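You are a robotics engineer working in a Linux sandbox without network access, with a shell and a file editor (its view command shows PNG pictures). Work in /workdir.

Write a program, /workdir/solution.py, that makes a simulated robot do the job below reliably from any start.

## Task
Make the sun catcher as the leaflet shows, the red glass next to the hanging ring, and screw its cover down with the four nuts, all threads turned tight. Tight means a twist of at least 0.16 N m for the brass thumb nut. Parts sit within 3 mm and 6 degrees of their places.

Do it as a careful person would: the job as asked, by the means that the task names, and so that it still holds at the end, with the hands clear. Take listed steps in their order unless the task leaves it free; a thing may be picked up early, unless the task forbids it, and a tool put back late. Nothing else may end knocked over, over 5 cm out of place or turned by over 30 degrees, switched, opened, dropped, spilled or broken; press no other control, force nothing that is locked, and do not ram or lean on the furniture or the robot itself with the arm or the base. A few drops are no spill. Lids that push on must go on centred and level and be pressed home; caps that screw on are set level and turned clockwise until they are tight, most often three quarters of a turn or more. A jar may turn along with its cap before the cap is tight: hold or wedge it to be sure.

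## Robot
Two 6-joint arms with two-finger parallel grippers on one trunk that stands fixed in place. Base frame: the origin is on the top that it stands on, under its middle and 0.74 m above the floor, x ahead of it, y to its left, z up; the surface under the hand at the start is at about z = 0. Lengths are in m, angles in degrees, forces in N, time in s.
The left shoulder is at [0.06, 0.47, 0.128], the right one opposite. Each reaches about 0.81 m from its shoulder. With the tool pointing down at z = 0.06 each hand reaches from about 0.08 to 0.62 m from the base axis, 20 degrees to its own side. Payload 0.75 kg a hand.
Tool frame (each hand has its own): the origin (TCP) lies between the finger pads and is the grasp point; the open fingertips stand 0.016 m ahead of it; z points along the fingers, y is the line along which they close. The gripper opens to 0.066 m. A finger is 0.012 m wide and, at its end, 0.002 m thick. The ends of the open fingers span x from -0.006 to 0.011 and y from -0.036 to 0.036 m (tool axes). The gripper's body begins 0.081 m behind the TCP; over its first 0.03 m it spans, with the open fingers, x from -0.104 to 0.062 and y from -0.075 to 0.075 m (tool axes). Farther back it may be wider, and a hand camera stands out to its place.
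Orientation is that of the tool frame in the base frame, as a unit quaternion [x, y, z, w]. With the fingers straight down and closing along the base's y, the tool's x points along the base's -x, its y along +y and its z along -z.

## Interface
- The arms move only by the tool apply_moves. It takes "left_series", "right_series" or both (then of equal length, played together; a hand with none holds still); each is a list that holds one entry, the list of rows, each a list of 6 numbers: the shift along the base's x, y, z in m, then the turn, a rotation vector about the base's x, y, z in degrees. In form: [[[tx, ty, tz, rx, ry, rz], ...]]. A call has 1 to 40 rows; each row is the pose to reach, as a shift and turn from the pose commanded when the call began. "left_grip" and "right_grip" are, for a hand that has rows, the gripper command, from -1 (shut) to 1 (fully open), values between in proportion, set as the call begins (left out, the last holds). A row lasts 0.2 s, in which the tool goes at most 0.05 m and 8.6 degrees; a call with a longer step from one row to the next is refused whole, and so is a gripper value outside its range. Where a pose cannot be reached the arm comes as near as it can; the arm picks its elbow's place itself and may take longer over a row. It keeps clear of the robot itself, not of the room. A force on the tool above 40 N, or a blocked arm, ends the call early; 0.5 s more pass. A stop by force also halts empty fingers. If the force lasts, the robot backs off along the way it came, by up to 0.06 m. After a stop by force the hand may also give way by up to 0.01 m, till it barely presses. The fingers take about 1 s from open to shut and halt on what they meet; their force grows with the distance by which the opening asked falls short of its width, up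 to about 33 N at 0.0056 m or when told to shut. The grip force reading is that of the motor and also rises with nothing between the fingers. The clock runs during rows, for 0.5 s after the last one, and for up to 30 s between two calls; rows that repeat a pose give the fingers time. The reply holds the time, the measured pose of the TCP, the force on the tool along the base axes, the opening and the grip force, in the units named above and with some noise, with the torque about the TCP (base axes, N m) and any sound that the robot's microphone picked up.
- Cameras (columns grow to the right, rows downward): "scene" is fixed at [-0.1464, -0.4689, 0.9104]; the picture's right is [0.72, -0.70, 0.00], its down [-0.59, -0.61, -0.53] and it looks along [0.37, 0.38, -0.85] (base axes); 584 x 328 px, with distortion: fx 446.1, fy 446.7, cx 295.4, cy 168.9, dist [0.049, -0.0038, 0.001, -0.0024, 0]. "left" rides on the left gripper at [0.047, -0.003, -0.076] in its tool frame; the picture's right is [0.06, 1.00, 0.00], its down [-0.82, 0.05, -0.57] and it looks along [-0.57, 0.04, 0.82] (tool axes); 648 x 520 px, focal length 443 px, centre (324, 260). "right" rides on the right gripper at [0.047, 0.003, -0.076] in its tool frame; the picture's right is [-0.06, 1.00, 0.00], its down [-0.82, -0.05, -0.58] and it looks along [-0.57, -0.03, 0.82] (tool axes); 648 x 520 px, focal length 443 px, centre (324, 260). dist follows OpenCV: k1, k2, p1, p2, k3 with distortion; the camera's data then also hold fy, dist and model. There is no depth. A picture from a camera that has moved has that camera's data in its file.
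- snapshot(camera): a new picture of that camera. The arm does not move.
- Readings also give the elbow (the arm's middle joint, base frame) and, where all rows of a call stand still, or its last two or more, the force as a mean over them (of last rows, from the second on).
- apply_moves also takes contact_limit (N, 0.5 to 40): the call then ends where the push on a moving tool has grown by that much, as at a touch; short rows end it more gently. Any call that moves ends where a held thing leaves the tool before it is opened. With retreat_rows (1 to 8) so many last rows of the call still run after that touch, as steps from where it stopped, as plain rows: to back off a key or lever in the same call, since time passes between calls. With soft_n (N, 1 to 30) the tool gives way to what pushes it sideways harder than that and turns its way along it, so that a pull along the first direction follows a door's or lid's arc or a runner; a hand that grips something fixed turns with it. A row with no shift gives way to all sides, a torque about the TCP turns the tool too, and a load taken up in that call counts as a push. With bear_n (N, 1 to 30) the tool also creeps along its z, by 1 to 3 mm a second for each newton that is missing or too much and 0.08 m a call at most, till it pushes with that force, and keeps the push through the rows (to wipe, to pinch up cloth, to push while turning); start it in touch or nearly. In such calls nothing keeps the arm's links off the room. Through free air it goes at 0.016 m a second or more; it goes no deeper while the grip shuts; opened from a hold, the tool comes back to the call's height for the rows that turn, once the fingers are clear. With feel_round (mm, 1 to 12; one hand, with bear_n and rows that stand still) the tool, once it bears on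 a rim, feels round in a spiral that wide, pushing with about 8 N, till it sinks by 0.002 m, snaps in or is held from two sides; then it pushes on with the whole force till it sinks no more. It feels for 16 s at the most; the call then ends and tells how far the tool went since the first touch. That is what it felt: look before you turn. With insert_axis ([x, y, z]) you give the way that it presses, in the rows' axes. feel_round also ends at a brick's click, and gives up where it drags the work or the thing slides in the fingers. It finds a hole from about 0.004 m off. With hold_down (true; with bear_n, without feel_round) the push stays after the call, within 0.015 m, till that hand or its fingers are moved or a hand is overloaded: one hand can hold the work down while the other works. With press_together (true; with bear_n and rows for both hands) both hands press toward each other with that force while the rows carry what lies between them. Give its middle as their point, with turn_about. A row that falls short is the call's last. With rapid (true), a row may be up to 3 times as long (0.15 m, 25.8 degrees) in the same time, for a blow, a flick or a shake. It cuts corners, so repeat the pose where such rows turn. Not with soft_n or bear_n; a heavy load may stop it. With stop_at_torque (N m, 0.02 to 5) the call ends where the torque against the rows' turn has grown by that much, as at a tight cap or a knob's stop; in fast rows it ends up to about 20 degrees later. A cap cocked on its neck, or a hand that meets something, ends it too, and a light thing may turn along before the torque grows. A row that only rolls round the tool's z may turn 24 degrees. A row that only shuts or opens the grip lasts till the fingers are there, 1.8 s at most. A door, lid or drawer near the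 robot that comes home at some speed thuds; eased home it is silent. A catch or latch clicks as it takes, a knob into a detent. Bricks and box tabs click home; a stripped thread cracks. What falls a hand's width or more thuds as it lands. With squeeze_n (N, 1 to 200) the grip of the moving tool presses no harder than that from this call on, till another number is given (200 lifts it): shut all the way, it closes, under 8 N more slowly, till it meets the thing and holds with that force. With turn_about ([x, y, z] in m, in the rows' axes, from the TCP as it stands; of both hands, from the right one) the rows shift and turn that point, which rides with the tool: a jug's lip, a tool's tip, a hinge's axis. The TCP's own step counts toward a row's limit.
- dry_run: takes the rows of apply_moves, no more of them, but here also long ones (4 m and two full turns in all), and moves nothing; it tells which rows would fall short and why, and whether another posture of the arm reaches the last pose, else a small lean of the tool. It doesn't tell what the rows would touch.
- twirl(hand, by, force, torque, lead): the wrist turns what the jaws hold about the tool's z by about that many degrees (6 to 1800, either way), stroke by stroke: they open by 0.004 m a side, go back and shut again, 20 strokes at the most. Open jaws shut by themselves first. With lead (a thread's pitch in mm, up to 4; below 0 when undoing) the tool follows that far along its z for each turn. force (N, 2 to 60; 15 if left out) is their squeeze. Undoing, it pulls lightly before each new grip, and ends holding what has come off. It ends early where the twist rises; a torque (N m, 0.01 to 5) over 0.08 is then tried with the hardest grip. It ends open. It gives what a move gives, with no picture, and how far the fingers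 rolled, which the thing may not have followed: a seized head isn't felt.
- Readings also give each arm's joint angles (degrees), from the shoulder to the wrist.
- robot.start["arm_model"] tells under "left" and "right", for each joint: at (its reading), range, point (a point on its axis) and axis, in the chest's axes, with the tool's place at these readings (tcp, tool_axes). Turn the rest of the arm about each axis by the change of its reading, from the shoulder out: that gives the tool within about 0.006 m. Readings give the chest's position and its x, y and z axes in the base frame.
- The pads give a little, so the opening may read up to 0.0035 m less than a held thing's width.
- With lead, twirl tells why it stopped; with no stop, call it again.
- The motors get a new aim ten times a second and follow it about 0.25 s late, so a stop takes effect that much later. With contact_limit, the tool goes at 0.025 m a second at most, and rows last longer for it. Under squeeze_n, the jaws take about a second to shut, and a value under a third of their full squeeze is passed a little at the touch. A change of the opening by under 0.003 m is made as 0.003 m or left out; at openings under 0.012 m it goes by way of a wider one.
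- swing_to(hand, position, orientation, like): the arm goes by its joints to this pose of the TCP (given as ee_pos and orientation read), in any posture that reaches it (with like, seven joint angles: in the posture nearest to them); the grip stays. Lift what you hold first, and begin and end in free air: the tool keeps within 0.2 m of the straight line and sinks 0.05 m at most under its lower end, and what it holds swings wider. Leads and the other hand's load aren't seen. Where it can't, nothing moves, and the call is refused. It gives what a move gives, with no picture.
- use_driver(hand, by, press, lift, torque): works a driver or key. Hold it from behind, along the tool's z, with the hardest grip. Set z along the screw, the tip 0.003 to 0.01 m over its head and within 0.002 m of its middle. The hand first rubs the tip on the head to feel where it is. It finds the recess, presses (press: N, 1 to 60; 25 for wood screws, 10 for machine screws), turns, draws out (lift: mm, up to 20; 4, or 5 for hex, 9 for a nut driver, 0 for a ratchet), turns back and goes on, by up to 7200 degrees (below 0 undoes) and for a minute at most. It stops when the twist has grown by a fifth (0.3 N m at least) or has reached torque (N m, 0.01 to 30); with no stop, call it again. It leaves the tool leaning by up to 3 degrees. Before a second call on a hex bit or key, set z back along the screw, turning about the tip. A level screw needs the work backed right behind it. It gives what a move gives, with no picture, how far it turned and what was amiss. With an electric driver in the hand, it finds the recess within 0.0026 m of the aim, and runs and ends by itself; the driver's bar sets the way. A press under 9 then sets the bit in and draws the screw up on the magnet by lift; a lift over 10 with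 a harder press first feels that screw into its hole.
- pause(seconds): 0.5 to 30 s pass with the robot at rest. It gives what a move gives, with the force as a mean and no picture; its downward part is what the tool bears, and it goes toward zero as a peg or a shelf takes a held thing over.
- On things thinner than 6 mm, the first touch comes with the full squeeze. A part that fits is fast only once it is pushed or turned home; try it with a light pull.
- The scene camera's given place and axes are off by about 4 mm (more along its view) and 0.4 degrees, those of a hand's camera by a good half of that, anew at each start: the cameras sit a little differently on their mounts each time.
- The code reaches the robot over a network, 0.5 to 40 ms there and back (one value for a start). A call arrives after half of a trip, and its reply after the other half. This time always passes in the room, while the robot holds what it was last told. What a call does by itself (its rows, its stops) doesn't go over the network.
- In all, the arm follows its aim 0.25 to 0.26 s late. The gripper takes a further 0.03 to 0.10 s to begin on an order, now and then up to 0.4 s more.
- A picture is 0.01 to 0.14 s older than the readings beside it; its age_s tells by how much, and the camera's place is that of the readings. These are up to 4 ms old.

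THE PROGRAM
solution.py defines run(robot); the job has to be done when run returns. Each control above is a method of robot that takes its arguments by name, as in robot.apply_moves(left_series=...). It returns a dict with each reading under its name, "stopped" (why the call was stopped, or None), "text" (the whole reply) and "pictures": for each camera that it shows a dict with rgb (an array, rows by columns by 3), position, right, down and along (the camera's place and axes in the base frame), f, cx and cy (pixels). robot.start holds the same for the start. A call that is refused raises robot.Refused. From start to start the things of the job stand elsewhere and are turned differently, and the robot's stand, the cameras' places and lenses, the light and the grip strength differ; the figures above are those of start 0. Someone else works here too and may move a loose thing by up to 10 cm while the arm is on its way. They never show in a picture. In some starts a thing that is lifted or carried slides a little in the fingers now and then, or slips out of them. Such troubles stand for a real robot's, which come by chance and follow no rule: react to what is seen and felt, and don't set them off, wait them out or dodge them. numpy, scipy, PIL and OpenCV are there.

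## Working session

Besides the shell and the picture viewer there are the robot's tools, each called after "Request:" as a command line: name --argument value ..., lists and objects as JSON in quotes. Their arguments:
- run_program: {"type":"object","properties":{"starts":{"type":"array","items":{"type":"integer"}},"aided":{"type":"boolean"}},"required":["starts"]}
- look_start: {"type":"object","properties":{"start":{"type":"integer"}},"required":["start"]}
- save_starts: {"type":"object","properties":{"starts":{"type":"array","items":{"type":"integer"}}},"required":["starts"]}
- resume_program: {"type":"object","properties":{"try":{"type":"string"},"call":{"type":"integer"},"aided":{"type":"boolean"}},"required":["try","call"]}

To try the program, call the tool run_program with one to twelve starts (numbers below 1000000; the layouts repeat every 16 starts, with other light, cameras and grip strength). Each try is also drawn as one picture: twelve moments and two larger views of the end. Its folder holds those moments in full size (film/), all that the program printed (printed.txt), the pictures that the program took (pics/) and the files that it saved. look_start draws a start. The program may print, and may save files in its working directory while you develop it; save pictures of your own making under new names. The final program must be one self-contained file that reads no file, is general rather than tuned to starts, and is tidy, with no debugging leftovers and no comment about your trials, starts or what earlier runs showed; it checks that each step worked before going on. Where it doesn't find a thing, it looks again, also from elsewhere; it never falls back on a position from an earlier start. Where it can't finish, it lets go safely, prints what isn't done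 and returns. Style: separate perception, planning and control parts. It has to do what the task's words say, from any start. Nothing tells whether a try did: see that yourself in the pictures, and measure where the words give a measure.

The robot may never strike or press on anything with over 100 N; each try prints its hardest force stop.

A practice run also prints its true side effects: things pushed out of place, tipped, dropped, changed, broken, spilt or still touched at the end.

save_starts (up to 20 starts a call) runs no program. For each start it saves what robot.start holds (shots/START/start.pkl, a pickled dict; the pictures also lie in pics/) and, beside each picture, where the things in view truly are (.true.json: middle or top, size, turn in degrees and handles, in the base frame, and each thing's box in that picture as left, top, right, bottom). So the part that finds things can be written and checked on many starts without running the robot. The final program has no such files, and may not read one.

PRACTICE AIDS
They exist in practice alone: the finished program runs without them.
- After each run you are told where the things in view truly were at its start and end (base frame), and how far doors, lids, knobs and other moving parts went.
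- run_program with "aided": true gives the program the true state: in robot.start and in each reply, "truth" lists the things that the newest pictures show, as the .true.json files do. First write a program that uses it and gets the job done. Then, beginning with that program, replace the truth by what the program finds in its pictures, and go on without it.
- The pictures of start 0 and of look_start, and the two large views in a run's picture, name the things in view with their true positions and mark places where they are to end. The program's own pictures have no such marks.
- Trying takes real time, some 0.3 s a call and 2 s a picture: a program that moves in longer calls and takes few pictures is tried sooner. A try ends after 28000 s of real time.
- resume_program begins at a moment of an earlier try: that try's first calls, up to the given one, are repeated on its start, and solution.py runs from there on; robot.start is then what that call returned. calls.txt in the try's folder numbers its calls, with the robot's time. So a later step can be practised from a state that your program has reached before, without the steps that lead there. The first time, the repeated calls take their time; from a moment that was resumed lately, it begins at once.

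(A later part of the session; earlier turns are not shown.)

```bash
cd /workdir && cat src/00_head.py src/10_geometry.py src/20_shapes.py
```

```text
"""Assemble the sun catcher: glass into the frame, cover over the studs, four nuts tight.

The file has five parts: geometry, the shapes of the parts, perception, planning and
control. The job at the end strings them together in the leaflet's order.
"""

import contextlib
import itertools
from dataclasses import dataclass
from functools import cached_property

import cv2
import numpy as np
from scipy.optimize import least_squares
from scipy.spatial.transform import Rotation

MM = 0.001
DEG = np.pi / 180


class Trouble(Exception):
    """A step did not work out."""


class GivingUp(Exception):
    """A step did not work out however often it was tried."""


# ======================================================================
# Geometry
# ======================================================================

UP = np.array([0.0, 0.0, 1.0])


def unit(v):
    return np.asarray(v, float) / np.linalg.norm(v, axis=-1, keepdims=True)


def rotation(vector):
    return cv2.Rodrigues(np.asarray(vector, float))[0]


def rotation_vector(matrix):
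    return Rotation.from_matrix(matrix[:3, :3]).as_rotvec()


def rotation_toward(axis):
    """The least turn that brings the z axis to this direction."""
    axis = unit(axis)
    normal = np.array([-axis[1], axis[0], 0.0])
    return rotation(normal * np.arctan2(np.linalg.norm(normal), axis[2]) / max(np.linalg.norm(normal), 1e-12))


def pose(position=(0.0, 0.0, 0.0), turn=(0.0, 0.0, 0.0)):
    """A 4 x 4 pose from a position and a rotation (matrix or vector)."""
    turn = np.asarray(turn, float)
    result = np.eye(4)
    result[:3, :3] = turn if turn.ndim == 2 else rotation(turn)
    result[:3, 3] = position
    return result


def level_pose(position, yaw):
    return pose(position, (0.0, 0.0, yaw))


def inverse(t):
    return pose(-t[:3, :3].T @ t[:3, 3], t[:3, :3].T)


def apply(t, points):
    return np.asarray(points) @ t[:3, :3].T + t[:3, 3]


def shifted(t, shift):
    return pose(t[:3, 3] + shift, t[:3, :3])


def nudged(t, step):
    """The pose shifted by step[:3] and turned about its own origin by step[3:]."""
    return pose(t[:3, 3] + step[:3], rotation(step[3:]) @ t[:3, :3])


def difference(target, start):
    """The step for which nudged(start, step) is target."""
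    return np.r_[target[:3, 3] - start[:3, 3], rotation_vector(target[:3, :3] @ start[:3, :3].T)]


def yaw_of(t):
    return np.arctan2(t[1, 0] - t[0, 1], t[0, 0] + t[1, 1])


def tilt_of(t):
    return np.arccos(np.clip(t[2, 2], -1.0, 1.0))


def wrap(angle, period=2 * np.pi):
    return (angle + period / 2) % period - period / 2


def heading(angle):
    return np.array([np.cos(angle), np.sin(angle), 0.0])


def flat_distance(a, b):
    return float(np.hypot(a[0] - b[0], a[1] - b[1]))


def circle(radius, count, z=0.0, phase=0.0):
    angles = phase + np.arange(count) * 2 * np.pi / count
    return np.c_[radius * np.cos(angles), radius * np.sin(angles), np.full(count, z)]


def hand_pose(position, yaw, pitch=0.0):
    """Fingers down, the camera looking toward yaw; a pitch above 0 steepens its view."""
    down = np.diag([-1.0, 1.0, -1.0])
    return pose(position, rotation((0, 0, yaw)) @ rotation((0, pitch, 0)) @ down)


class Kinematics:
    """The nominal chain of one arm."""

    JOINTS = [0, 1, 3, 4, 5, 6]
    MARGIN = np.radians([6.0, 4.0, 7.0, 6.0, 4.0, 9.0])

    def __init__(self, start, side):
        model, chest = start["arm_model"][side], np.array(start["chest position"])
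        self.home = np.radians(model["at"])[self.JOINTS]
        self.points = np.array(model["point"])[self.JOINTS] + chest
        self.axes = unit(np.array(model["axis"])[self.JOINTS])
        self.limits = np.radians(model["range"])[self.JOINTS]
        tool_axes = Rotation.from_matrix(np.array(model["tool_axes"]).T).as_matrix()
        self.tool = pose(np.array(model["tcp"]) + chest, tool_axes)
        self.shoulder = self.points[1]
        self.clockwise = -np.sign(self.axes[5, 2])

    def chain(self, q):
        """The tool's pose, and each joint's axis and a point on it."""
        turn, shift = np.eye(3), np.zeros(3)
        axes, points = np.empty((6, 3)), np.empty((6, 3))
        for i, angle in enumerate(q - self.home):
            axes[i], points[i] = turn @ self.axes[i], turn @ self.points[i] + shift
            turn = turn @ rotation(self.axes[i] * angle)
            shift = points[i] - turn @ self.points[i]
        return pose(shift, turn) @ self.tool, axes, points

    def forward(self, q):
        return self.chain(q)[0]

    def jacobian(self, q):
        tool, axes, points = self.chain(q)
        return tool, np.vstack([np.cross(axes, tool[:3, 3] - points).T, axes.T])

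    def levers(self, q):
        """How far out the wrist hangs from the shoulder and from the elbow."""
        _, axes, points = self.chain(q)
        result = np.zeros(6)
        for i in (1, 2):
            result[i] = np.cross(points[4] - points[i], -UP) @ axes[i]
        return result

    def solve(self, target, seed):
        """The joints near seed that give target, or None. Limits are not checked."""
        q = np.array(seed, float)
        for _ in range(60):
            tool, jacobian = self.jacobian(q)
            error = difference(target, tool)
            if np.abs(error).max() < 2e-6:
                return q
            step = np.linalg.solve(jacobian.T @ jacobian + 1e-6 * np.eye(6), jacobian.T @ error)
            q += step * min(1.0, 0.4 / np.abs(step).max())
        return None

    def seed(self, target):
        """A rough elbow-up posture for a downward target."""
        q = self.home.copy()
        now, wanted = self.tool[:3, 3] - self.shoulder, target[:3, 3] - self.shoulder
        swing = wrap(np.arctan2(wanted[1], wanted[0]) - np.arctan2(now[1], now[0]))
        q[0] += swing * np.sign(self.axes[0, 2])
        roll = wrap(rotation_vector(target[:3, :3] @ self.forward(q)[:3, :3].T)[2])
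        q[5] = wrap(q[5] - roll * self.clockwise)
        return q

    def between(self, first, last, share):
        """A posture on the way: round the shoulder and about the wrist by the joints, else in a straight line."""
        middle = first + share * (last - first)
        ends = [self.forward(np.r_[middle[0], q[1:5], middle[5]]) for q in (first, last)]
        q = self.solve(nudged(ends[0], share * difference(ends[1], ends[0])), middle)
        return middle if q is None else q

    def rolled(self, q, wrist):
        """The posture with the wrist at this angle, counted clockwise from above."""
        return np.r_[q[:5], self.clockwise * wrist]

    def allowed(self, q, share=1.0):
        """Whether the joints keep this share of their margins from their limits."""
        return bool(np.all((q > self.limits[:, 0] + share * self.MARGIN) & (q < self.limits[:, 1] - share * self.MARGIN)))
# ======================================================================
# The shapes and colours of the parts
# ======================================================================

FULL_OPENING = 0.066
FINGER_TIP = 16 * MM  # ahead of the TCP
PAD_MIDDLE = 3 * MM  # along the tool's x

PLATE_RADIUS = 95 * MM
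FRAME_TOP = 12 * MM
POCKET_FLOOR = 3 * MM
STUD_CIRCLE, STUD_RADIUS, STUD_TOP = 83 * MM, 3 * MM, 40 * MM
RING_CIRCLE, RING_RADIUS = 105 * MM, 11 * MM
COVER_THICKNESS, COVER_STORED_TOP, COVER_HOLE_RADIUS = 6 * MM, 26 * MM, 3.75 * MM
GLASS_HEIGHT, GLASS_BEVEL, GLASS_BEVEL_HEIGHT = 18 * MM, 1.2 * MM, 1.8 * MM
COVER_TOP = POCKET_FLOOR + GLASS_HEIGHT + COVER_THICKNESS
WEDGE_INNER, WEDGE_OUTER, SUN_APOTHEM = 34 * MM, 69 * MM, 21 * MM
WEDGE_MIDDLE = (WEDGE_INNER + WEDGE_OUTER) / 2
NUT_RADIUS, NUT_HEIGHT, NUT_BORE, NUT_BEVEL, NUT_COLLAR = 11.15 * MM, 13 * MM, 4.4 * MM, 0.5 * MM, 3 * MM
THREAD_PITCH, THREAD_LENGTH = 1 * MM, 6 * MM  # a nut slides down its stud to this far above the cover
LEAFLET_WIDTH, LEAFLET_DEPTH, LEAFLET_HEIGHT = 0.42, 0.193, 0.265
EIGHTH = np.pi / 4


def ramp(x):
    return np.clip(x + 0.5, 0.0, 1.0)


@dataclass(frozen=True)
class Paint:
    """A range of hues (degrees) and of saturations."""

    hues: tuple
    saturations: tuple
    darkest: float = 0.12
    shaded_walls: bool = False

    def likeness(self, hsv):
        middle, half = np.mean(self.hues), np.ptp(self.hues) / 2
        hue = ramp((half - np.abs(wrap(hsv[..., 0] - middle, 360))) / (2 + 0.2 * half))
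        saturation = ramp((hsv[..., 1] - self.saturations[0]) / 0.1) * ramp((self.saturations[1] - hsv[..., 1]) / 0.08)
        return hue * saturation * ramp((hsv[..., 2] - self.darkest) / 0.06)


PAINTS = {
    "red": Paint((-14, 10), (0.5, 1.1)),
    "orange": Paint((11, 25), (0.72, 1.1), 0.3),
    "amber": Paint((34, 54), (0.65, 1.1), 0.3),
    "green": Paint((90, 135), (0.42, 1.1)),
    "blue": Paint((208, 245), (0.45, 1.1)),
    "brass": Paint((29, 56), (0.55, 1.1)),
    "wood": Paint((17, 34), (0.5, 0.92), shaded_walls=True),
}


def octagon(apothem, z=0.0, phase=0.0):
    return circle(apothem / np.cos(EIGHTH / 2), 8, z, phase)


def trapezoid(inner, outer, half_spoke, z=0.0):
    """One eighth of the ring between two radii, along x, less half a spoke on either side."""
    near, far = np.array([inner, outer]) * np.tan(EIGHTH / 2) - half_spoke / np.cos(EIGHTH / 2)
    return np.array([[inner, -near, z], [outer, -far, z], [outer, far, z], [inner, near, z]])


def sides(polygon):
    return np.stack([polygon, np.roll(polygon, -1, axis=0)], axis=1)


def outside_by(polygon, points):
    """Roughly how far points lie outside a convex, anticlockwise polygon, seen from above."""
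    normals = unit(np.cross(np.roll(polygon, -1, axis=0) - polygon, UP))
    return (points @ normals.T - (polygon * normals).sum(axis=1)).max(axis=-1)


class Plate:
    """The top face of a fretted disc. Its x axis runs along a spoke.

    Windows 0 to 7 go round from that spoke and window 8 is in the middle. Glass stands
    out of those that are filled.
    """

    paint = PAINTS["wood"]
    area = np.pi * PLATE_RADIUS ** 2

    def __init__(self, apothem, inner, outer, half_spoke, filled=()):
        window = trapezoid(inner, outer, half_spoke)
        self.windows = [apply(level_pose((0, 0, 0), (k + 0.5) * EIGHTH), window) for k in range(8)] + [octagon(apothem)]
        self.filled = [self.windows[k] for k in filled]
        self.rim = circle(PLATE_RADIUS, 120)
        self.corners = self.rim[::5] - COVER_THICKNESS * UP
        whole = np.concatenate([sides(w[::-1]) for w in self.windows])
        cuts = np.linspace(whole[:, 0], whole[:, 1], 7, axis=1)
        self.all_edges = np.concatenate([sides(self.rim), np.stack([cuts[:, :-1], cuts[:, 1:]], axis=2).reshape(-1, 2, 3)])

    def edges(self, eye):
        """The edges to look for from eye, each with the part on its left."""
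        middles = self.all_edges.mean(axis=1)
        sight = middles + (eye - middles) / max(eye[2], 0.03) * np.array([5 * MM, 9 * MM])[:, None, None]
        clear = np.ones(len(middles), bool)
        for window in self.filled:
            clear &= (outside_by(window, sight) > 0.8 * MM).all(axis=0)
        return self.all_edges[clear]


class Solid:
    """A prism with a bevel round its top, and its origin in its middle.

    rings are its outlines from the foot up to the bevel and on top; hole is that of a bore.
    turns are guesses at its yaw, one of which is near whichever way it lies, and
    flanks are the directions of the side faces on which it may come to stand.
    """

    def __init__(self, paint, rings, turns, flanks, hole=np.empty((0, 3))):
        self.paint, self.corners = paint, np.concatenate(rings)
        tilts = [np.zeros(3)] + [heading(k * np.pi / 3) * 22 * DEG for k in range(6)]
        self.attitudes = [rotation(tilt) @ rotation(yaw * UP) for yaw in turns for tilt in tilts]
        self.attitudes += [rotation(yaw * UP) @ rotation((0, np.pi / 2, 0)) @ rotation(-flank * UP)
                           for yaw in np.radians(np.arange(0, 360, 15)) for flank in flanks]
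        self.creases = np.concatenate([sides(ring) for ring in rings[1:]])
        below = np.concatenate(rings[:-1])
        self.facing = unit(np.cross(self.creases[:, 1] - self.creases[:, 0], self.creases[:, 0] - below))
        self.drop = np.linalg.norm(np.cross(unit(self.creases[:, 1] - self.creases[:, 0]), self.creases[:, 0] - below), axis=1)
        self.hole = sides(hole[::-1])
        self.height = np.ptp(self.corners[:, 2])
        moments = cv2.moments((rings[-2][:, :2] / MM).astype(np.float32))
        self.area = moments["m00"] * MM ** 2
        self.centroid = np.array([moments["m10"], moments["m01"], 0.0]) / moments["m00"] * MM

    def silhouette(self, eye):
        rays = (self.corners - eye) @ rotation_toward(eye)
        hull = cv2.convexHull((rays[:, :2] / -rays[:, 2:] * 1000).astype(np.float32), returnPoints=False)
        return sides(self.corners[hull.ravel()])

    def edges(self, eye):
        """The silhouette, and each crease that has a face wide enough to see below it."""
        if eye[2] < self.height:
            return self.silhouette(eye)
        sight = eye - self.creases[:, 0]
        width = self.drop * (self.facing * sight).sum(axis=1) / (sight ** 2).sum(axis=1)
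        return np.concatenate([self.silhouette(eye), self.creases[width > 0.008], self.hole])


def glass(colour, sunk=0.0):
    """The sun or a wedge, less its sunk foot. The x axis runs square to two parallel faces, outward for a wedge."""
    top = GLASS_HEIGHT / 2
    rings = []
    for z, inset in ((sunk - top, 0.0), (top - GLASS_BEVEL_HEIGHT, 0.0), (top, GLASS_BEVEL)):
        if colour == "amber":
            rings.append(octagon(SUN_APOTHEM - inset, z, EIGHTH / 2))
        else:
            rings.append(trapezoid(WEDGE_INNER + inset, WEDGE_OUTER - inset, 6 * MM + inset, z) - [WEDGE_MIDDLE, 0, 0])
    period, flanks = (45, [0]) if colour == "amber" else (360, [0, 112.5, -112.5])
    return Solid(PAINTS[colour], rings, np.radians(np.arange(0, period, 15)), np.radians(flanks))


def nut():
    top = NUT_HEIGHT / 2
    profile = [(0.6 * NUT_RADIUS, -top), (NUT_RADIUS, NUT_COLLAR - top), (NUT_RADIUS, top - NUT_BEVEL), (NUT_RADIUS - NUT_BEVEL, top)]
    return Solid(PAINTS["brass"], [circle(radius, 32, z) for radius, z in profile], [0.0], [0.0], circle(NUT_BORE, 16, top))


def frame_with(filled):
    return Plate(21.6 * MM, 33.4 * MM, 69.6 * MM, 5.4 * MM, filled)


FRAME = frame_with(())
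COVER = Plate(18.6 * MM, 36.4 * MM, 66.6 * MM, 8.4 * MM)
WEDGES = ("red", "orange", "green", "blue")
COLOURS = ("amber", *WEDGES)
SOLIDS = {colour: glass(colour) for colour in COLOURS} | {"brass": nut()}
SEATED = {colour: glass(colour, FRAME_TOP - POCKET_FLOOR) for colour in COLOURS} | {"brass": nut()}


def finger_corners(opening, side):
    """Corners of one finger's hull in the tool frame; side is 1 or -1."""
    corners = np.array([[9, 0, 16], [9, 2, 16], [-2, 0, 16], [-2, 2, 16],
                        [20, 6, -40], [20, 27, -40], [-22.5, 6, -40], [-22.5, 27, -40]]) * MM
    return (corners + [0, opening / 2, 0]) * [1, side, 1]


@dataclass(frozen=True)
class Slot:
    """Where a part belongs on the frame: the number of its window, or of its stud."""

    kind: str
    number: int = 0

    def __str__(self):
        return {"amber": "the sun", "cover": "the cover", "brass": f"the nut on stud {self.number + 1}"}.get(
            self.kind, f"the {self.kind} glass in pocket {self.number + 1}")

    @property
    def places(self):
        """The part's right poses in the axes of the frame's top, whose x points to the ring."""
        glass_top = POCKET_FLOOR + GLASS_HEIGHT - FRAME_TOP
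        if self.kind == "cover":
            return [level_pose((glass_top + COVER_THICKNESS) * UP, 2 * k * EIGHTH) for k in range(4)]
        if self.kind == "brass":
            stud = heading((2 * self.number + 1) * EIGHTH) * STUD_CIRCLE
            return [level_pose(stud + (glass_top + COVER_THICKNESS + NUT_HEIGHT / 2) * UP, k * 15 * DEG) for k in range(24)]
        middle = (glass_top - GLASS_HEIGHT / 2) * UP
        if self.kind == "amber":
            return [level_pose(middle, (k + 0.5) * EIGHTH) for k in range(8)]
        angle = (self.number + 0.5) * EIGHTH
        return [level_pose(middle + heading(angle) * WEDGE_MIDDLE, angle)]


GLASS_SLOTS = [Slot("amber", 8), Slot("red", 0), Slot("red", 7), Slot("orange", 1), Slot("orange", 6),
               Slot("blue", 3), Slot("blue", 4), Slot("green", 2), Slot("green", 5)]
COVER_SLOT = Slot("cover")
NUT_SLOTS = [Slot("brass", k) for k in (0, 2, 1, 3)]
```

```bash
cd /workdir && cat dev/x_trace.py dev/build.py; ls dev tries 2>/dev/null
```

```text
# ---- tracing of the job
U=np.array([1e3]*3+[1/DEG]*3)
_T=open('trace.txt','w');_depth=[0]
def _calls(): return [e for e in LOG if e['kind']=='call']
def tr(*a):
    c=next((e for e in reversed(LOG) if e['kind']=='call' and 'clock' in e['reply']),None)
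    print('%4d %6.1f %s'%((c['n'],c['reply']['clock'],'  '*_depth[0]) if c else (0,0,'')),*a,file=_T,flush=True)
def fmt(x):
    if isinstance(x,Arm): return x.side[0].upper()
    if isinstance(x,Slot): return '%s%d'%(x.kind,x.number)
    if isinstance(x,View): return '#'+getattr(x,'file','?').split('_')[0]
    if isinstance(x,Fit): return 'fit(%s s%.2f v%.2f n%d)'%(fmt(x.place),x.support,x.in_sight,x.count)
    if isinstance(x,np.ndarray):
        if x.shape==(4,4): return '[%.0f %.0f %.0f y%.0f t%.0f]'%(*(x[:3,3]*1e3),yaw_of(x)/DEG,tilt_of(x)/DEG)
        if x.shape==(3,): return '(%.0f %.0f %.0f)'%tuple(x*1e3)
        if x.shape==(6,): return '<%.1f %.1f %.1f|%.1f %.1f %.1f>'%tuple(x*U)
        return ''
    if isinstance(x,tuple) or isinstance(x,list) and x and isinstance(x[0],View): return ' '.join(fmt(y) for y in x)
    if isinstance(x,float): return '%.3f'%x
    if isinstance(x,(str,bool,np.bool_,int)) or x is None: return str(x)
    return ''
def wrap_in(owner,name,nest=False,post=None,args=slice(None)):
    get=(lambda:owner[name]) if isinstance(owner,dict) else (lambda:getattr(owner,name))
    try: f=get()
    except (KeyError,AttributeError): return
    def g(*a,**k):
        head=name+' '+' '.join(s for s in map(fmt,a[args]) if s)
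        if nest: tr(head);_depth[0]+=1
        t=_tm.process_time()
        try: r=f(*a,**k)
        except Trouble as e:
            _depth[0]-=nest;tr('!!',name,e);raise
        _depth[0]-=nest;t=_tm.process_time()-t
        x=post(r,*a,**k) if post else fmt(r)
        if not nest or x not in('None',''): tr(('=' if nest else head+' ->'),x,'cpu%.1f'%t if t>1.5 and not nest else '')
        return r
    g.__name__=name
    if isinstance(owner,dict): owner[name]=g
    else: setattr(owner,name,g)
for n in('get_ready','find_frame','calibrate','seek','examine','take','set_down','bring','confirm','seat_glass','recover','lay_cover','examine_cover','watch_frame','enter','start_nut','run_down','make_snug','tighten','check_glass','inspect'): wrap_in(Job,n,True)
wrap_in(Job,'offset',args=slice(1,2))
[wrap_in(globals(),n,args=slice(0,1),post=lambda r,*a:'%.2f'%r) for n in('hole_evidence','rail_evidence')]
wrap_in(Bench,'sits')
wrap_in(Job,'grip_nut',args=slice(0,0),post=lambda r,j,a,s,*_:'h %.1f exp %.1f frame %s'%(r*1e3,j.gaps[s]*1e3,fmt(j.bench.frame)))
def _truth():
    T=next((e['truth'] for e in reversed(LOG) if e['kind']=='view'),None) or []
    return ' '.join('%s %s y%.0f t%s'%(t['name'][-3:],(np.array(t['centre'])*1e3).round().astype(int),t['yaw'],t['tilt']) for t in T if 'nut' in t['name'] and t['centre'][2]>.025 or 'cover' in t['name'])
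wrap_in(Arm,'roll',args=slice(0,0),post=lambda r,a,by,*_,**k:'%.0f %s q6 %.0f tw %.2f gf %.0f %s %s'%(by/DEG,r,a.wrist/DEG,a.twist,a.reply[a.side+'_grip_force'],' | '.join(extra(a.reply))[-150:],_truth() if k or a.opening<.03 else ''))
for n in('find_solid','find_plate'): wrap_in(globals(),n,args=slice(1,2))
wrap_in(globals(),'link');wrap_in(globals(),'locate_leaflet',args=slice(0,0))
wrap_in(globals(),'refit',args=slice(1,2),post=lambda r,sh,v,g,*a,**k:'%s s%.2f v%.2f'%(fmt(np.r_[(inverse(g)@r.place)[:3,3],rotation_vector(inverse(g)@r.place)]),r.support,r.in_sight))
wrap_in(Calibration,'fit',post=lambda r,*a:'%s miss %s'%(fmt(r[0]),r[1].round(1)))
wrap_in(Arm,'press',post=lambda r,a,*_,**k:'%s F%s'%(' | '.join(extra(a.reply))[-260:].replace('the right tool went since the first touch','').replace('the left tool went since the first touch',''),a.force.round(0)))
wrap_in(Arm,'grip',post=lambda r,a,*_,**k:'%.1f'%(a.opening*1e3))
wrap_in(Arm,'settle',post=lambda r,a,t,*_,**k:'%s %s'%(r,(apply(inverse(t),a.tool[:3,3])*1e3).round(1)),args=slice(0,1))
def _grasp(r,pl,arm,part,lying,places):
    g=r[0];z=g[:3,2];T=lying@g
    return 'lean %.0f room %.0f stretch %.0f stops %d'%(np.arccos(-z[2])/DEG,pl.room(T)*1e3,pl.stretch(arm,T[:3,3])*1e3,len(r[1]))
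wrap_in(Planner,'grasp',post=_grasp,args=slice(1,2))
_track=Bench.track
def _track2(self,view,*a):
    f=self.frame;r=_track(self,view,*a);d=difference(self.frame,f)
    if not r or np.abs(d*U).max()>1.5: tr('track',fmt(view),r,fmt(d))
    return r
Bench.track=_track2
_can=Arm.can_follow
def _can2(self,p):
    r=_can(self,p)
    if not r: tr('dry run refused',LOG[-1]['reply']['text'][:110].replace('\n',' '))
    return r
Arm.can_follow=_can2
_persist=Job.persist
def _persist2(self,step,*slot):
    _persist(self,step,*slot)
    n=_calls()[-1]['n'];r=self.robot
    plain=lambda o,skip=():{k:v for k,v in vars(o).items() if k not in skip}
    B=plain(self.bench,('table_shade','leads','done'))
    _pk.dump(dict(arms=[dict(plain(a,('robot','kin','model','slack','reply')),values=a.model.values,slack_=plain(a.slack)) for a in self.arms],bench=B,
        shade=[self.bench.table_shade[a.model] for a in self.arms],leads=[plain(l) for l in self.bench.leads],done=[(x.kind,x.number) for x in self.bench.done],gaps={k.number:v for k,v in self.gaps.items()}),open('state_%d.pkl'%n,'wb'))
    tr('DONE',*map(fmt,slot),'state',n,fmt(self.bench.frame))
Job.persist=_persist2

def restore(robot,run_dir,n):
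    robot.start=_pk.load(open('/workdir/runs/%s/log.pkl'%run_dir,'rb'))[0];S=_pk.load(open('/workdir/runs/%s/state_%d.pkl'%(run_dir,n),'rb'))
    job=Job(robot);robot.n=n;job.ready=True
    for a,d,sh in zip(job.arms,S['arms'],S['shade']):
        a.model.values=d.pop('values');a.model.fitted=True;vars(a.slack).update(d.pop('slack_'));vars(a).update(d);job.bench.table_shade[a.model]=sh
    vars(job.bench).update(S['bench']);job.bench.leads=[Lead(**l) for l in S['leads']];job.bench.done=[Slot(*x) for x in S['done']]
    job.gaps={Slot('brass',k):v for k,v in S.get('gaps',{}).items()}
    return job
_refit=refit
def refit(shape,views,guess,spread,starts,occluders=()):
    r=_refit(shape,views,guess,spread,starts,occluders);note('fit',files=[v.file for v in views],guess=guess,place=r.place,shape=[k for k,p in PARTS.items() if p.shape is shape]);return r
import sys,glob
s='\n\n'.join(open(f).read().rstrip('\n')+'\n' for f in sorted(glob.glob('/workdir/src/*.py')))
open('/workdir/dev/lib.py','w').write(s)
if len(sys.argv)>1:
    s+=open('/workdir/dev/harness.py').read()
    for f in sys.argv[1:]:
        if f!='-': s+='\n'+open(f).read()
compile(s,'solution.py','exec')
open('/workdir/solution.py','w').write(s)
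dev:
a.png
an1.py
an2.py
an3.py
an4.py
an5.py
an6.py
b.png
base0.py
bev0.py
build.py
c.png
cal0.pkl
cal0.py
cal1.py
cal2.pkl
cal2.py
cal3.py
calls.py
col0.py
collar.py
cover.pkl
cover.png
d.png
data.py
dry0.py
dry1.py
dry2.py
dry3.py
ed.py
fing0.py
fing1.py
fing2.py
frameL.pkl
frameL.png
frameR.pkl
frameR.png
geo0.py
grid.py
harness.py
ih0.py
ih1.py
kin0.py
lib.py
m0.png
m1.png
m2.png
m3.png
meas0.py
meas1.py
mont.py
moved.py
moves.py
nuts.py
plot.py
probe1.py
probe2.py
probe3.py
probe4.py
proto.py
reach0.py
reg1.py
reg2.py
sl0.py
sol0.py
sol_021.py
src_021
tab0.py
tab1.py
tab2.py
x_data.py
x_ins.py
x_probe.py
x_res.py
x_trace.py
```

```bash
cd /workdir && cat src/30_perception.py
```

```text
# ======================================================================
# Perception: the hand cameras and what they show
# ======================================================================


def picture_pose(picture):
    axes = np.c_[picture["right"], picture["down"], picture["along"]]
    return pose(picture["position"], Rotation.from_matrix(axes).as_matrix())


def to_hsv(rgb):
    return cv2.cvtColor(np.clip(rgb, 0, 255).astype(np.float32) / 255, cv2.COLOR_RGB2HSV)


def sample(image, pixels, interpolation=cv2.INTER_LINEAR, outside=0):
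    grid = np.asarray(pixels, np.float32).reshape(-1, pixels.shape[-2], 2)
    values = cv2.remap(image, grid, None, interpolation, borderMode=cv2.BORDER_CONSTANT, borderValue=outside)
    return values.reshape(pixels.shape[:-1] + image.shape[2:])


class Calibration:
    """An arm's true tool and camera poses for its joint readings.

    The values are six joint offsets, the give of shoulder and elbow under the arm's
    weight, and the camera's shift and turn on its mount.
    """

    MOUNTS = {"left": (0.047, -0.0028, -0.0757), "right": (0.047, 0.0028, -0.0757)}
    SPREAD = np.r_[[3 * DEG] * 6, [1 * DEG] * 2, [5 * MM] * 3, [1.5 * DEG] * 3]
    NOISE = np.r_[[0.3 * MM] * 3, [0.08 * DEG] * 3]

    def __init__(self, kin, picture, side):
        self.kin = kin
        camera = picture_pose(picture)
        self.mount = pose(self.MOUNTS[side], (inverse(kin.tool) @ camera)[:3, :3])
        self.bias = camera[:3, 3] - (kin.tool @ self.mount)[:3, 3]
        self.values = np.zeros(14)
        self.fitted = False

    def errors(self, q, values=None):
        values = self.values if values is None else values
        return values[:6] + np.r_[0, values[6:8], 0, 0, 0] * self.kin.levers(q)

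    def tool(self, q, values=None):
        return self.kin.forward(q + self.errors(q, values))

    def lens(self, values=None):
        values = self.values if values is None else values
        return nudged(self.mount, values[8:14])

    def joints_of_picture(self, picture, seed):
        q = self.kin.solve(shifted(picture_pose(picture), -self.bias) @ inverse(self.mount), seed)
        return seed if q is None else q

    def posture(self, target, near, margin=1.0):
        """The joint readings at which the tool truly is at target, or None."""
        close = np.abs(difference(target, self.kin.forward(near))) < [0.08] * 3 + [0.6] * 3
        q = self.kin.solve(target, near if close.all() else self.kin.seed(target))
        if q is None:
            return None
        q -= self.errors(q - self.errors(q))
        q[5] = wrap(q[5])
        return q if self.kin.allowed(q, margin) else None

    def fit(self, sightings):
        """Fit the values to (joints, the frame's pose in the camera) pairs; return the frame, or None if they disagree."""
        first = self.tool(sightings[0][0]) @ self.lens() @ sightings[0][1]

        def frame(x):
            return level_pose((x[14], x[15], FRAME_TOP), x[16])

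        def misses(x):
            rows = []
            for q, seen in sightings:
                camera = frame(x) @ inverse(seen)
                step = difference(self.tool(q, x), camera @ inverse(self.lens(x)))
                rows.append(step / self.NOISE)
            return np.array(rows)

        start = np.r_[self.values, first[:2, 3], yaw_of(first)]
        scale = np.r_[self.SPREAD, 0.01, 0.01, 0.05]
        x = least_squares(lambda x: np.r_[misses(x).ravel(), x[:14] / self.SPREAD], start,
                          x_scale=scale, loss="soft_l1", f_scale=2.0).x
        if np.linalg.norm(misses(x), axis=1).max() > 12:
            return None
        self.values, self.fitted = x[:14], True
        return frame(x)


def link(models, frames):
    """Turn the arms' first joints until both put the frame in one place; return it, or None if they cannot."""

    def turned(turns):
        feet = [pose(model.kin.points[0]) for model in models]
        return [foot @ pose(turn=model.kin.axes[0] * turn) @ inverse(foot) @ frame
                for model, foot, frame, turn in zip(models, feet, frames, turns)]

    def misses(turns):
        return np.r_[difference(*turned(turns))[[0, 1, 5]] / [MM, MM, 0.3 * DEG], turns / (2 * DEG)]

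    result = least_squares(misses, np.zeros(2))
    if np.linalg.norm(result.fun) > 7:
        return None
    for model, turn in zip(models, result.x):
        model.values[0] += turn
    return turned(result.x)[0]


class View:
    """One picture of a hand camera."""

    def __init__(self, picture, model, q, opening):
        self.rgb = picture["rgb"].astype(np.float32)
        self.focal, self.centre = picture["f"], np.array([picture["cx"], picture["cy"]])
        self.model, self.q, self.opening = model, q, opening
        self.update()

    def update(self):
        """Take up the arm's newest calibration."""
        self.tool = self.model.tool(self.q)
        self.camera = self.tool @ self.model.lens()
        self.to_camera = inverse(self.camera)
        self.eye = self.camera[:3, 3]
        self.fingers = np.zeros(self.rgb.shape[:2], np.uint8)
        for side in (-1, 1):
            self.fill(self.fingers, apply(self.tool, finger_corners(self.opening, side)), 5 if self.model.fitted else 25)

    @cached_property
    def hsv(self):
        return to_hsv(cv2.GaussianBlur(self.rgb, (0, 0), 1.0))

    def project(self, points):
        seen = apply(self.to_camera, points)
        return seen[..., :2] / np.maximum(seen[..., 2:], 0.01) * self.focal + self.centre

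    def rays(self, pixels):
        flat = (np.asarray(pixels, float) - self.centre) / self.focal
        return unit(np.concatenate([flat, np.ones_like(flat[..., :1])], axis=-1)) @ self.camera[:3, :3].T

    def on_level(self, pixels, z):
        rays = self.rays(pixels)
        return self.eye + rays * (z - self.eye[2]) / np.minimum(rays[..., 2:], -0.05)

    def fill(self, mask, corners, margin):
        hull = cv2.convexHull(np.clip(self.project(corners), -3000, 3000).round().astype(np.int32))
        cv2.fillConvexPoly(mask, hull, 1)
        cv2.polylines(mask, [hull], True, 1, 2 * margin)

    def hidden(self, occluders=()):
        """The mask of what the fingers and these convex things cover."""
        mask = self.fingers.copy()
        for corners in occluders:
            self.fill(mask, corners, 3)
        return mask

    def outline(self, edges_from, place, spacing=4.0):
        """Points on a shape's edges in its own axes, their pixels and outward normals."""
        edges = edges_from(apply(inverse(place), self.eye))
        ends = self.project(apply(place, edges))
        runs = ends[:, 1] - ends[:, 0]
        lengths = np.linalg.norm(runs, axis=1) + 1e-9
        totals = np.cumsum(np.minimum(lengths, 400))
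        marks = np.arange(spacing / 2, totals[-1], spacing)
        index = np.searchsorted(totals, marks)
        share = 1 - (totals[index] - marks) / np.minimum(lengths, 400)[index]
        points = edges[index, 0] + share[:, None] * (edges[index, 1] - edges[index, 0])
        normals = (runs / lengths[:, None])[index][:, ::-1] * [-1, 1]
        return points, self.project(apply(place, points)), normals

    def find_edges(self, paint, pixels, normals, reach, hidden):
        """Along each normal, where the paint ends (nan where it is not seen to)."""
        offsets = np.arange(-reach - 3, reach + 3.01, 0.5)
        line = pixels[:, None] + normals[:, None] * offsets[:, None]
        along = normals[:, None, ::-1] * [1, -1]
        profile = sum(sample(self.rgb, line + k * along, cv2.INTER_CUBIC) for k in (-1.3, 0, 1.3)) / 3
        hsv = to_hsv(profile)
        likeness = paint.likeness(hsv)
        if paint.shaded_walls:
            likeness *= hsv[..., 2] / 0.5
        clear = sample(hidden, line, cv2.INTER_NEAREST, 1) == 0
        step = np.linalg.norm(profile[:, 8:-4] - profile[:, 4:-8], axis=2)
        fall = likeness[:, :-12] - likeness[:, 12:]
        peak = (step >= np.roll(step, 1, axis=1)) & (step >= np.roll(step, -1, axis=1))
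        peak &= clear[:, :-12] & clear[:, 12:] & (step > 9) & (fall > -0.3)
        peak[:, [0, -1]] = False
        offsets = offsets[6:-6]
        evidence = np.sqrt(step) * (0.3 + np.maximum(fall, 0)) * peak / (1 + 1.5 * (offsets / reach) ** 2)
        rows, best = np.arange(len(pixels)), np.clip(evidence.argmax(axis=1), 1, len(offsets) - 2)
        before, at, after = (step[rows, best + k] for k in (-1, 0, 1))
        found = offsets[best] + 0.25 * (before - after) / np.minimum(before - 2 * at + after, -1e-3)
        return np.where(evidence[rows, best] > 0, found, np.nan)


@dataclass
class Fit:
    """A pose, its covariance in its own axes, and how much of the outline is in sight and was found."""

    place: np.ndarray
    covariance: np.ndarray
    in_sight: float
    support: float
    count: int

    @property
    def position(self):
        return self.place[:3, 3]


def own_step(place, step):
    return place @ pose(step[:3], step[3:])


def fit_pose(shape, views, guess, spread, reaches, occluders=(), prior=None):
    """Fit a pose to the shape's edges in the views. spread is the prior's, in the shape's own axes."""
    prior = guess if prior is None else prior
    masks = [view.hidden(occluders) for view in views]
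    place, slips = guess, np.zeros((len(views), 3))
    size = 6 + slips.size
    stiffness = np.r_[1 / np.asarray(spread) ** 2, np.full(slips.size, 1 / (0.4 * MM if len(views) > 1 else 1e-6) ** 2)]
    for reach in reaches:
        marks, total, visible = [], 0, 0
        for view, mask, slip in zip(views, masks, slips):
            points, pixels, normals = view.outline(shape.edges, shifted(place, slip), 4.0 if reach < 6 else 7.0)
            free = sample(mask, pixels[None], cv2.INTER_NEAREST, 1)[0] == 0
            total, visible = total + len(points), visible + free.sum()
            points, pixels, normals = points[free], pixels[free], normals[free]
            offsets = view.find_edges(shape.paint, pixels, normals, reach, mask) if free.any() else np.empty(0)
            found = np.isfinite(offsets)
            marks.append((points[found], (pixels + normals * offsets[:, None])[found], normals[found]))
        for _ in range(3):
            away = inverse(prior) @ place
            matrix = np.diag(stiffness)
            gradient = stiffness * np.r_[away[:3, 3], rotation_vector(away), slips.ravel()]
            inliers = 0
            for i, (view, (points, targets, normals)) in enumerate(zip(views, marks)):
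                to_camera = view.to_camera @ shifted(place, slips[i])
                seen = apply(to_camera, points)
                flat = seen[:, :2] / seen[:, 2:]
                misses = ((flat * view.focal + view.centre - targets) * normals).sum(axis=1)
                pull = np.c_[normals, -(normals * flat).sum(axis=1)] * view.focal / seen[:, 2:]
                own = pull @ to_camera[:3, :3]
                jacobian = np.zeros((len(points), size))
                jacobian[:, :6] = np.c_[own, np.cross(points, own)]
                jacobian[:, 6 + 3 * i:9 + 3 * i] = pull @ view.to_camera[:3, :3]
                noise = max(0.6, reach / 4)
                weights = 1 / (noise ** 2 + misses ** 2)
                matrix += jacobian.T @ (jacobian * weights[:, None])
                gradient += jacobian.T @ (weights * misses)
                inliers += (np.abs(misses) < 1.0).sum()
            step = -np.linalg.solve(matrix, gradient)
            place, slips = own_step(place, step[:6]), slips + step[6:].reshape(-1, 3)
    return Fit(place, np.linalg.inv(matrix)[:6, :6], visible / max(total, 1), inliers / max(visible, 1), int(inliers))


def refit(shape, views, guess, spread, starts, occluders=()):
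    """The best of several fits, begun at these steps away from the guess."""
    fits = [fit_pose(shape, views, guess, spread, (5, 3, 2), occluders)]
    fits += [fit_pose(shape, views, own_step(guess, step), spread, (11, 7, 4, 3, 2), occluders, guess) for step in starts]
    return max(fits, key=lambda fit: fit.count)


def around(*steps):
    """No step, and each of these (millimetres and degrees) either way."""
    steps = np.array(steps) * np.repeat([MM, DEG], 3)
    return np.concatenate([np.zeros((1, 6)), steps, -steps])


def top_view(view, image, middle, half, cell, z):
    """The image as seen from straight above, with rows along y and columns along x; 0 where hidden."""
    steps = np.arange(-half, half + 1) * cell
    x, y = np.meshgrid(middle[0] + steps, middle[1] + steps)
    pixels = view.project(np.stack([x, y, np.full_like(x, z)], axis=-1))
    return sample(image * (1 - view.fingers), pixels)


def locate_plate(plate, view, near, z, half_range):
    """Rough poses of a plate within half_range of near, the best first. Their yaw holds to an eighth turn."""
    cell, size = 2.5 * MM, 44
    half = size + int(half_range / cell)
    wood = top_view(view, 2 * plate.paint.likeness(view.hsv).astype(np.float32) - 1, near, half, cell, z)
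    found = []
    for scale, yaw in itertools.product((0.92, 1.0, 1.08), np.arange(10) * EIGHTH / 10):
        template = np.zeros((2 * size + 1,) * 2, np.float32)
        for polygon, value in [(plate.rim * 1.07, -1), (plate.rim, 1)] + [(w, -1) for w in plate.windows]:
            corners = apply(level_pose((0, 0, 0), yaw), polygon)[:, :2] * scale / cell + size
            cv2.fillPoly(template, [np.round(corners * 16).astype(np.int32)], value, shift=4)
        _, score, _, cell_at = cv2.minMaxLoc(cv2.matchTemplate(wood, template, cv2.TM_CCORR) / np.abs(template).sum())
        middle = np.r_[near[:2] + (np.array(cell_at) + size - half) * cell, z]
        found.append((score, level_pose(view.eye + (middle - view.eye) / scale, yaw)))
    return [place for score, place in sorted(found, key=lambda f: -f[0])[:3] if score > 0.15]


FREE = np.r_[[20 * MM] * 3, [8 * DEG] * 3]


def find_plate(plate, view, near, z, half_range, occluders=()):
    """The plate's pose from one view, or None."""
    fits = [fit_pose(plate, [view], guess, FREE, (14, 9, 5, 3, 2), occluders)
            for guess in locate_plate(plate, view, np.asarray(near, float), z, half_range)]
    best = max(fits, key=lambda fit: fit.count, default=None)
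    return best if best and best.support > 0.5 and best.count > 100 else None


@dataclass
class Blob:
    """A patch of one paint. size is its area over that of the part; doubt runs from 0 to about 1."""

    pixel: np.ndarray
    position: np.ndarray
    size: float
    doubt: float


def find_blobs(view, solid, z=0.012):
    mask = (solid.paint.likeness(view.hsv) > 0.5).astype(np.uint8) * (1 - view.fingers)
    mask = cv2.morphologyEx(cv2.morphologyEx(mask, cv2.MORPH_OPEN, np.ones((3, 3))), cv2.MORPH_CLOSE, np.ones((5, 5)))
    rim = cv2.dilate(view.fingers, np.ones((5, 5)), borderValue=1)
    blobs = []
    for contour in cv2.findContours(mask, cv2.RETR_EXTERNAL, cv2.CHAIN_APPROX_NONE)[0]:
        hull = cv2.convexHull(contour)
        moments = cv2.moments(hull)
        if moments["m00"] < 60 or cv2.contourArea(contour) < 0.25 * moments["m00"]:
            continue
        pixel = np.array([moments["m10"], moments["m01"]]) / moments["m00"]
        position = view.on_level(pixel, z)
        seen = apply(view.to_camera, position)
        size = moments["m00"] * seen[2] ** 3 / np.linalg.norm(seen) / view.focal ** 2 / solid.area
        cut = rim[contour[:, 0, 1], contour[:, 0, 0]].mean() > 0.08
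        roundness = moments["m00"] / np.pi / cv2.minEnclosingCircle(hull)[1] ** 2
        slant = np.linalg.norm(seen) / (view.eye[2] - z)
        doubt = abs(np.log(size / 1.05)) + 0.3 * cut + 2 * max(0.0, 0.65 - roundness) + 0.3 * max(0.0, slant - 1.3)
        blobs.append(Blob(pixel, position, size, doubt))
    return blobs


def nearest_blob(view, solid, near, radius):
    blobs = [b for b in find_blobs(view, solid, near[2]) if 0.3 < b.size < 3.2 and flat_distance(b.position, near) < radius]
    return min(blobs, key=lambda b: flat_distance(b.position, near), default=None)


def crossing(views, pixels, z):
    """The point nearest to the pixels' rays, drawn a little toward the height z."""
    matrix, vector = 0.02 * np.outer(UP, UP), 0.02 * z * UP
    for view, pixel in zip(views, pixels):
        ray = view.rays(pixel)
        across = np.eye(3) - np.outer(ray, ray)
        matrix, vector = matrix + across, vector + across @ view.eye
    return np.linalg.solve(matrix, vector)


def contrast(solid, view, likeness, place):
    """How much better the paint fits just inside the outline than just outside."""
    _, pixels, normals = view.outline(solid.silhouette, place, 10.0)
    inside, outside = sample(likeness, np.stack([pixels - 3 * normals, pixels + 3 * normals]))
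    return float(np.mean(inside - outside))


LYING = np.r_[[10 * MM] * 3, 15 * DEG, 15 * DEG, 30 * DEG]


def find_solid(solid, views, near, radius, occluders=()):
    """The pose of a loose part that lies within radius of near, or None."""
    sightings = [(view, blob) for view in views if (blob := nearest_blob(view, solid, near, radius))]
    if not sightings:
        return None
    views = [view for view, _ in sightings]
    middle = crossing(views, [blob.pixel for _, blob in sightings], near[2])
    maps = [cv2.GaussianBlur(solid.paint.likeness(view.hsv).astype(np.float32), (0, 0), 3) for view in views]
    guesses = [pose(middle, attitude) @ pose(-solid.centroid) for attitude in solid.attitudes]
    guesses.sort(key=lambda g: -sum(contrast(solid, view, likeness, g) for view, likeness in zip(views, maps)))
    fits = [fit_pose(solid, views, guess, LYING, (12, 8, 5, 3, 2), occluders) for guess in guesses[:8]]
    best = max(fits, key=lambda fit: fit.count)
    for _ in range(2):
        if 0.4 < best.support < 0.88:
            best = refit(solid, views, best.place, LYING, around((0, 0, 3, 0, 0, 0), (0, 0, 0, 8, 0, 0), (0, 0, 0, 0, 8, 0)), occluders)
    return best


def shows_collar(view, nut):
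    """Whether the face on top of a nut is not smooth but carries the collar, which belongs underneath."""
    top = fit_pose(SOLIDS["brass"], [view], nut, np.r_[[1 * MM] * 3, [1 * DEG] * 3], (3, 2)).place
    pixels = view.project(apply(top, np.stack([circle(r, 36, NUT_HEIGHT / 2) for r in np.arange(5.5, 9.6, 0.5) * MM])))
    free = ~sample(view.fingers, pixels, cv2.INTER_NEAREST, 1).any(axis=0)
    brightness = sample(view.rgb.mean(axis=2), pixels)[:, free]
    return free.sum() > 12 and np.median(np.abs(np.diff(brightness, 2, axis=0)).max(axis=0)) > 0.22 * (brightness.mean() + 5)


def attitude_of_nut(views, nut):
    """A nut's fitted pose, turned over if it shows its collar, and spun until its y axis is level."""
    if tilt_of(nut) < 45 * DEG and np.mean([shows_collar(view, nut) for view in views]) >= 0.5:
        nut = nut @ pose(NUT_COLLAR * UP, (np.pi, 0, 0))
    return nut @ pose(turn=np.arctan2(nut[2, 1], nut[2, 0]) * UP)


def ring_evidence(view, frame):
    """For each of the eight spokes, how much a brass ring shows at its end."""
    likeness = PAINTS["brass"].likeness(view.hsv).astype(np.float32)
    evidence = np.zeros(8)
    for k in range(8):
        middle = heading(k * EIGHTH) * RING_CIRCLE
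        band, eye = (view.project(apply(frame, middle + circle(r, 24, -3 * MM)))[None] for r in (9.3 * MM, 5 * MM))
        free = sample(view.fingers, band, cv2.INTER_NEAREST, 1) == 0
        evidence[k] = np.mean(free * (sample(likeness, band) - sample(likeness, eye)))
    return evidence


def in_eighths(place, like):
    """A plate's pose, turned by whole eighths to the yaw nearest to that of like."""
    return place @ level_pose((0, 0, 0), np.round((yaw_of(like) - yaw_of(place)) / EIGHTH) * EIGHTH)


def hole_evidence(view, cover):
    """How much more the odd spokes of the cover look drilled than the even ones."""
    evidence = 0.0
    for k in range(8):
        middle = heading(k * EIGHTH) * STUD_CIRCLE
        pixels = np.stack([view.project(apply(cover, middle + circle(r * COVER_HOLE_RADIUS, 12))) for r in (0.5, 1.7)])
        if not sample(view.fingers, pixels, cv2.INTER_NEAREST, 1).any():
            hole, wood = sample(view.rgb, pixels)
            evidence += np.linalg.norm(hole - wood.mean(axis=0), axis=1).mean() / np.linalg.norm(wood.mean(axis=0)) * (-1) ** (k + 1)
    return evidence


def rail_evidence(view, cover):
    """How much more the rails under the cover seem to run along its x axis than along its y axis."""
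    evidence = np.zeros(8)
    for k in range(8):
        spots = heading((k + 0.5) * EIGHTH) * 50 * MM + circle(4 * MM, 8, -COVER_THICKNESS)
        pixels = view.project(apply(cover, spots))[None]
        colour = sample(view.hsv, pixels)[0]
        evidence[k] = np.nan if sample(view.fingers, pixels, cv2.INTER_NEAREST, 1).any() else np.mean(colour[:, 1] * colour[:, 2])
    across, along = evidence[[1, 2, 5, 6]], evidence[[0, 3, 4, 7]]
    return 0.0 if np.isnan(across).all() or np.isnan(along).all() else np.nanmean(across) - np.nanmean(along)


def paper_likeness(view):
    hue, saturation, value = np.moveaxis(view.hsv, -1, 0)
    greenish = ramp((60 - np.abs(hue - 140)) / 10) * ramp((saturation - 0.07) / 0.03)
    return (ramp((0.2 - saturation) / 0.06) * ramp((value - 0.42) / 0.1) * (1 - greenish)).astype(np.float32)


def locate_leaflet(views):
    """The middle of the leaflet's front foot, with x pointing into the leaflet, or None."""
    middle, cell, half, size = np.array([0.5, 0.0]), 5 * MM, 100, 54
    paper = np.clip(sum(top_view(view, 2 * paper_likeness(view) - 1, middle, half, cell, 0.0) for view in views), -1, 1)
    end, found = LEAFLET_WIDTH / 2, []
    for yaw in np.radians(np.arange(-20, 21, 2.5)):
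        template = np.zeros((2 * size + 1,) * 2, np.float32)
        for near, far, side, value in ((-0.02, 0.012, end + 0.05, -1), (0.0, 0.02, end, 1)):
            corners = apply(level_pose((0, 0, 0), yaw), [[near, -side, 0], [far, -side, 0], [far, side, 0], [near, side, 0]])
            cv2.fillPoly(template, [np.round((corners[:, :2] / cell + size) * 16).astype(np.int32)], value, shift=4)
        template[template < 0] *= (template > 0).sum() / (template < 0).sum()
        _, score, _, at = cv2.minMaxLoc(cv2.matchTemplate(paper, template, cv2.TM_CCORR) / np.abs(template).sum())
        found.append((score, level_pose(np.r_[middle + (np.array(at) + size - half) * cell, 0.0], yaw)))
    score, place = max(found, key=lambda f: f[0])
    return place if score > 0.3 else None


def shades(view, points):
    """The colour at these places without its brightness; nan where it is hidden."""
    pixels = view.project(points)[None]
    rgb = sample(cv2.GaussianBlur(view.rgb, (0, 0), 2), pixels)[0] + 1
    hidden = (sample(view.fingers, pixels, cv2.INTER_NEAREST, 1)[0] > 0) | (rgb.max(axis=1) < 45)
    return np.where(hidden[:, None], np.nan, rgb / rgb.sum(axis=1, keepdims=True))
```

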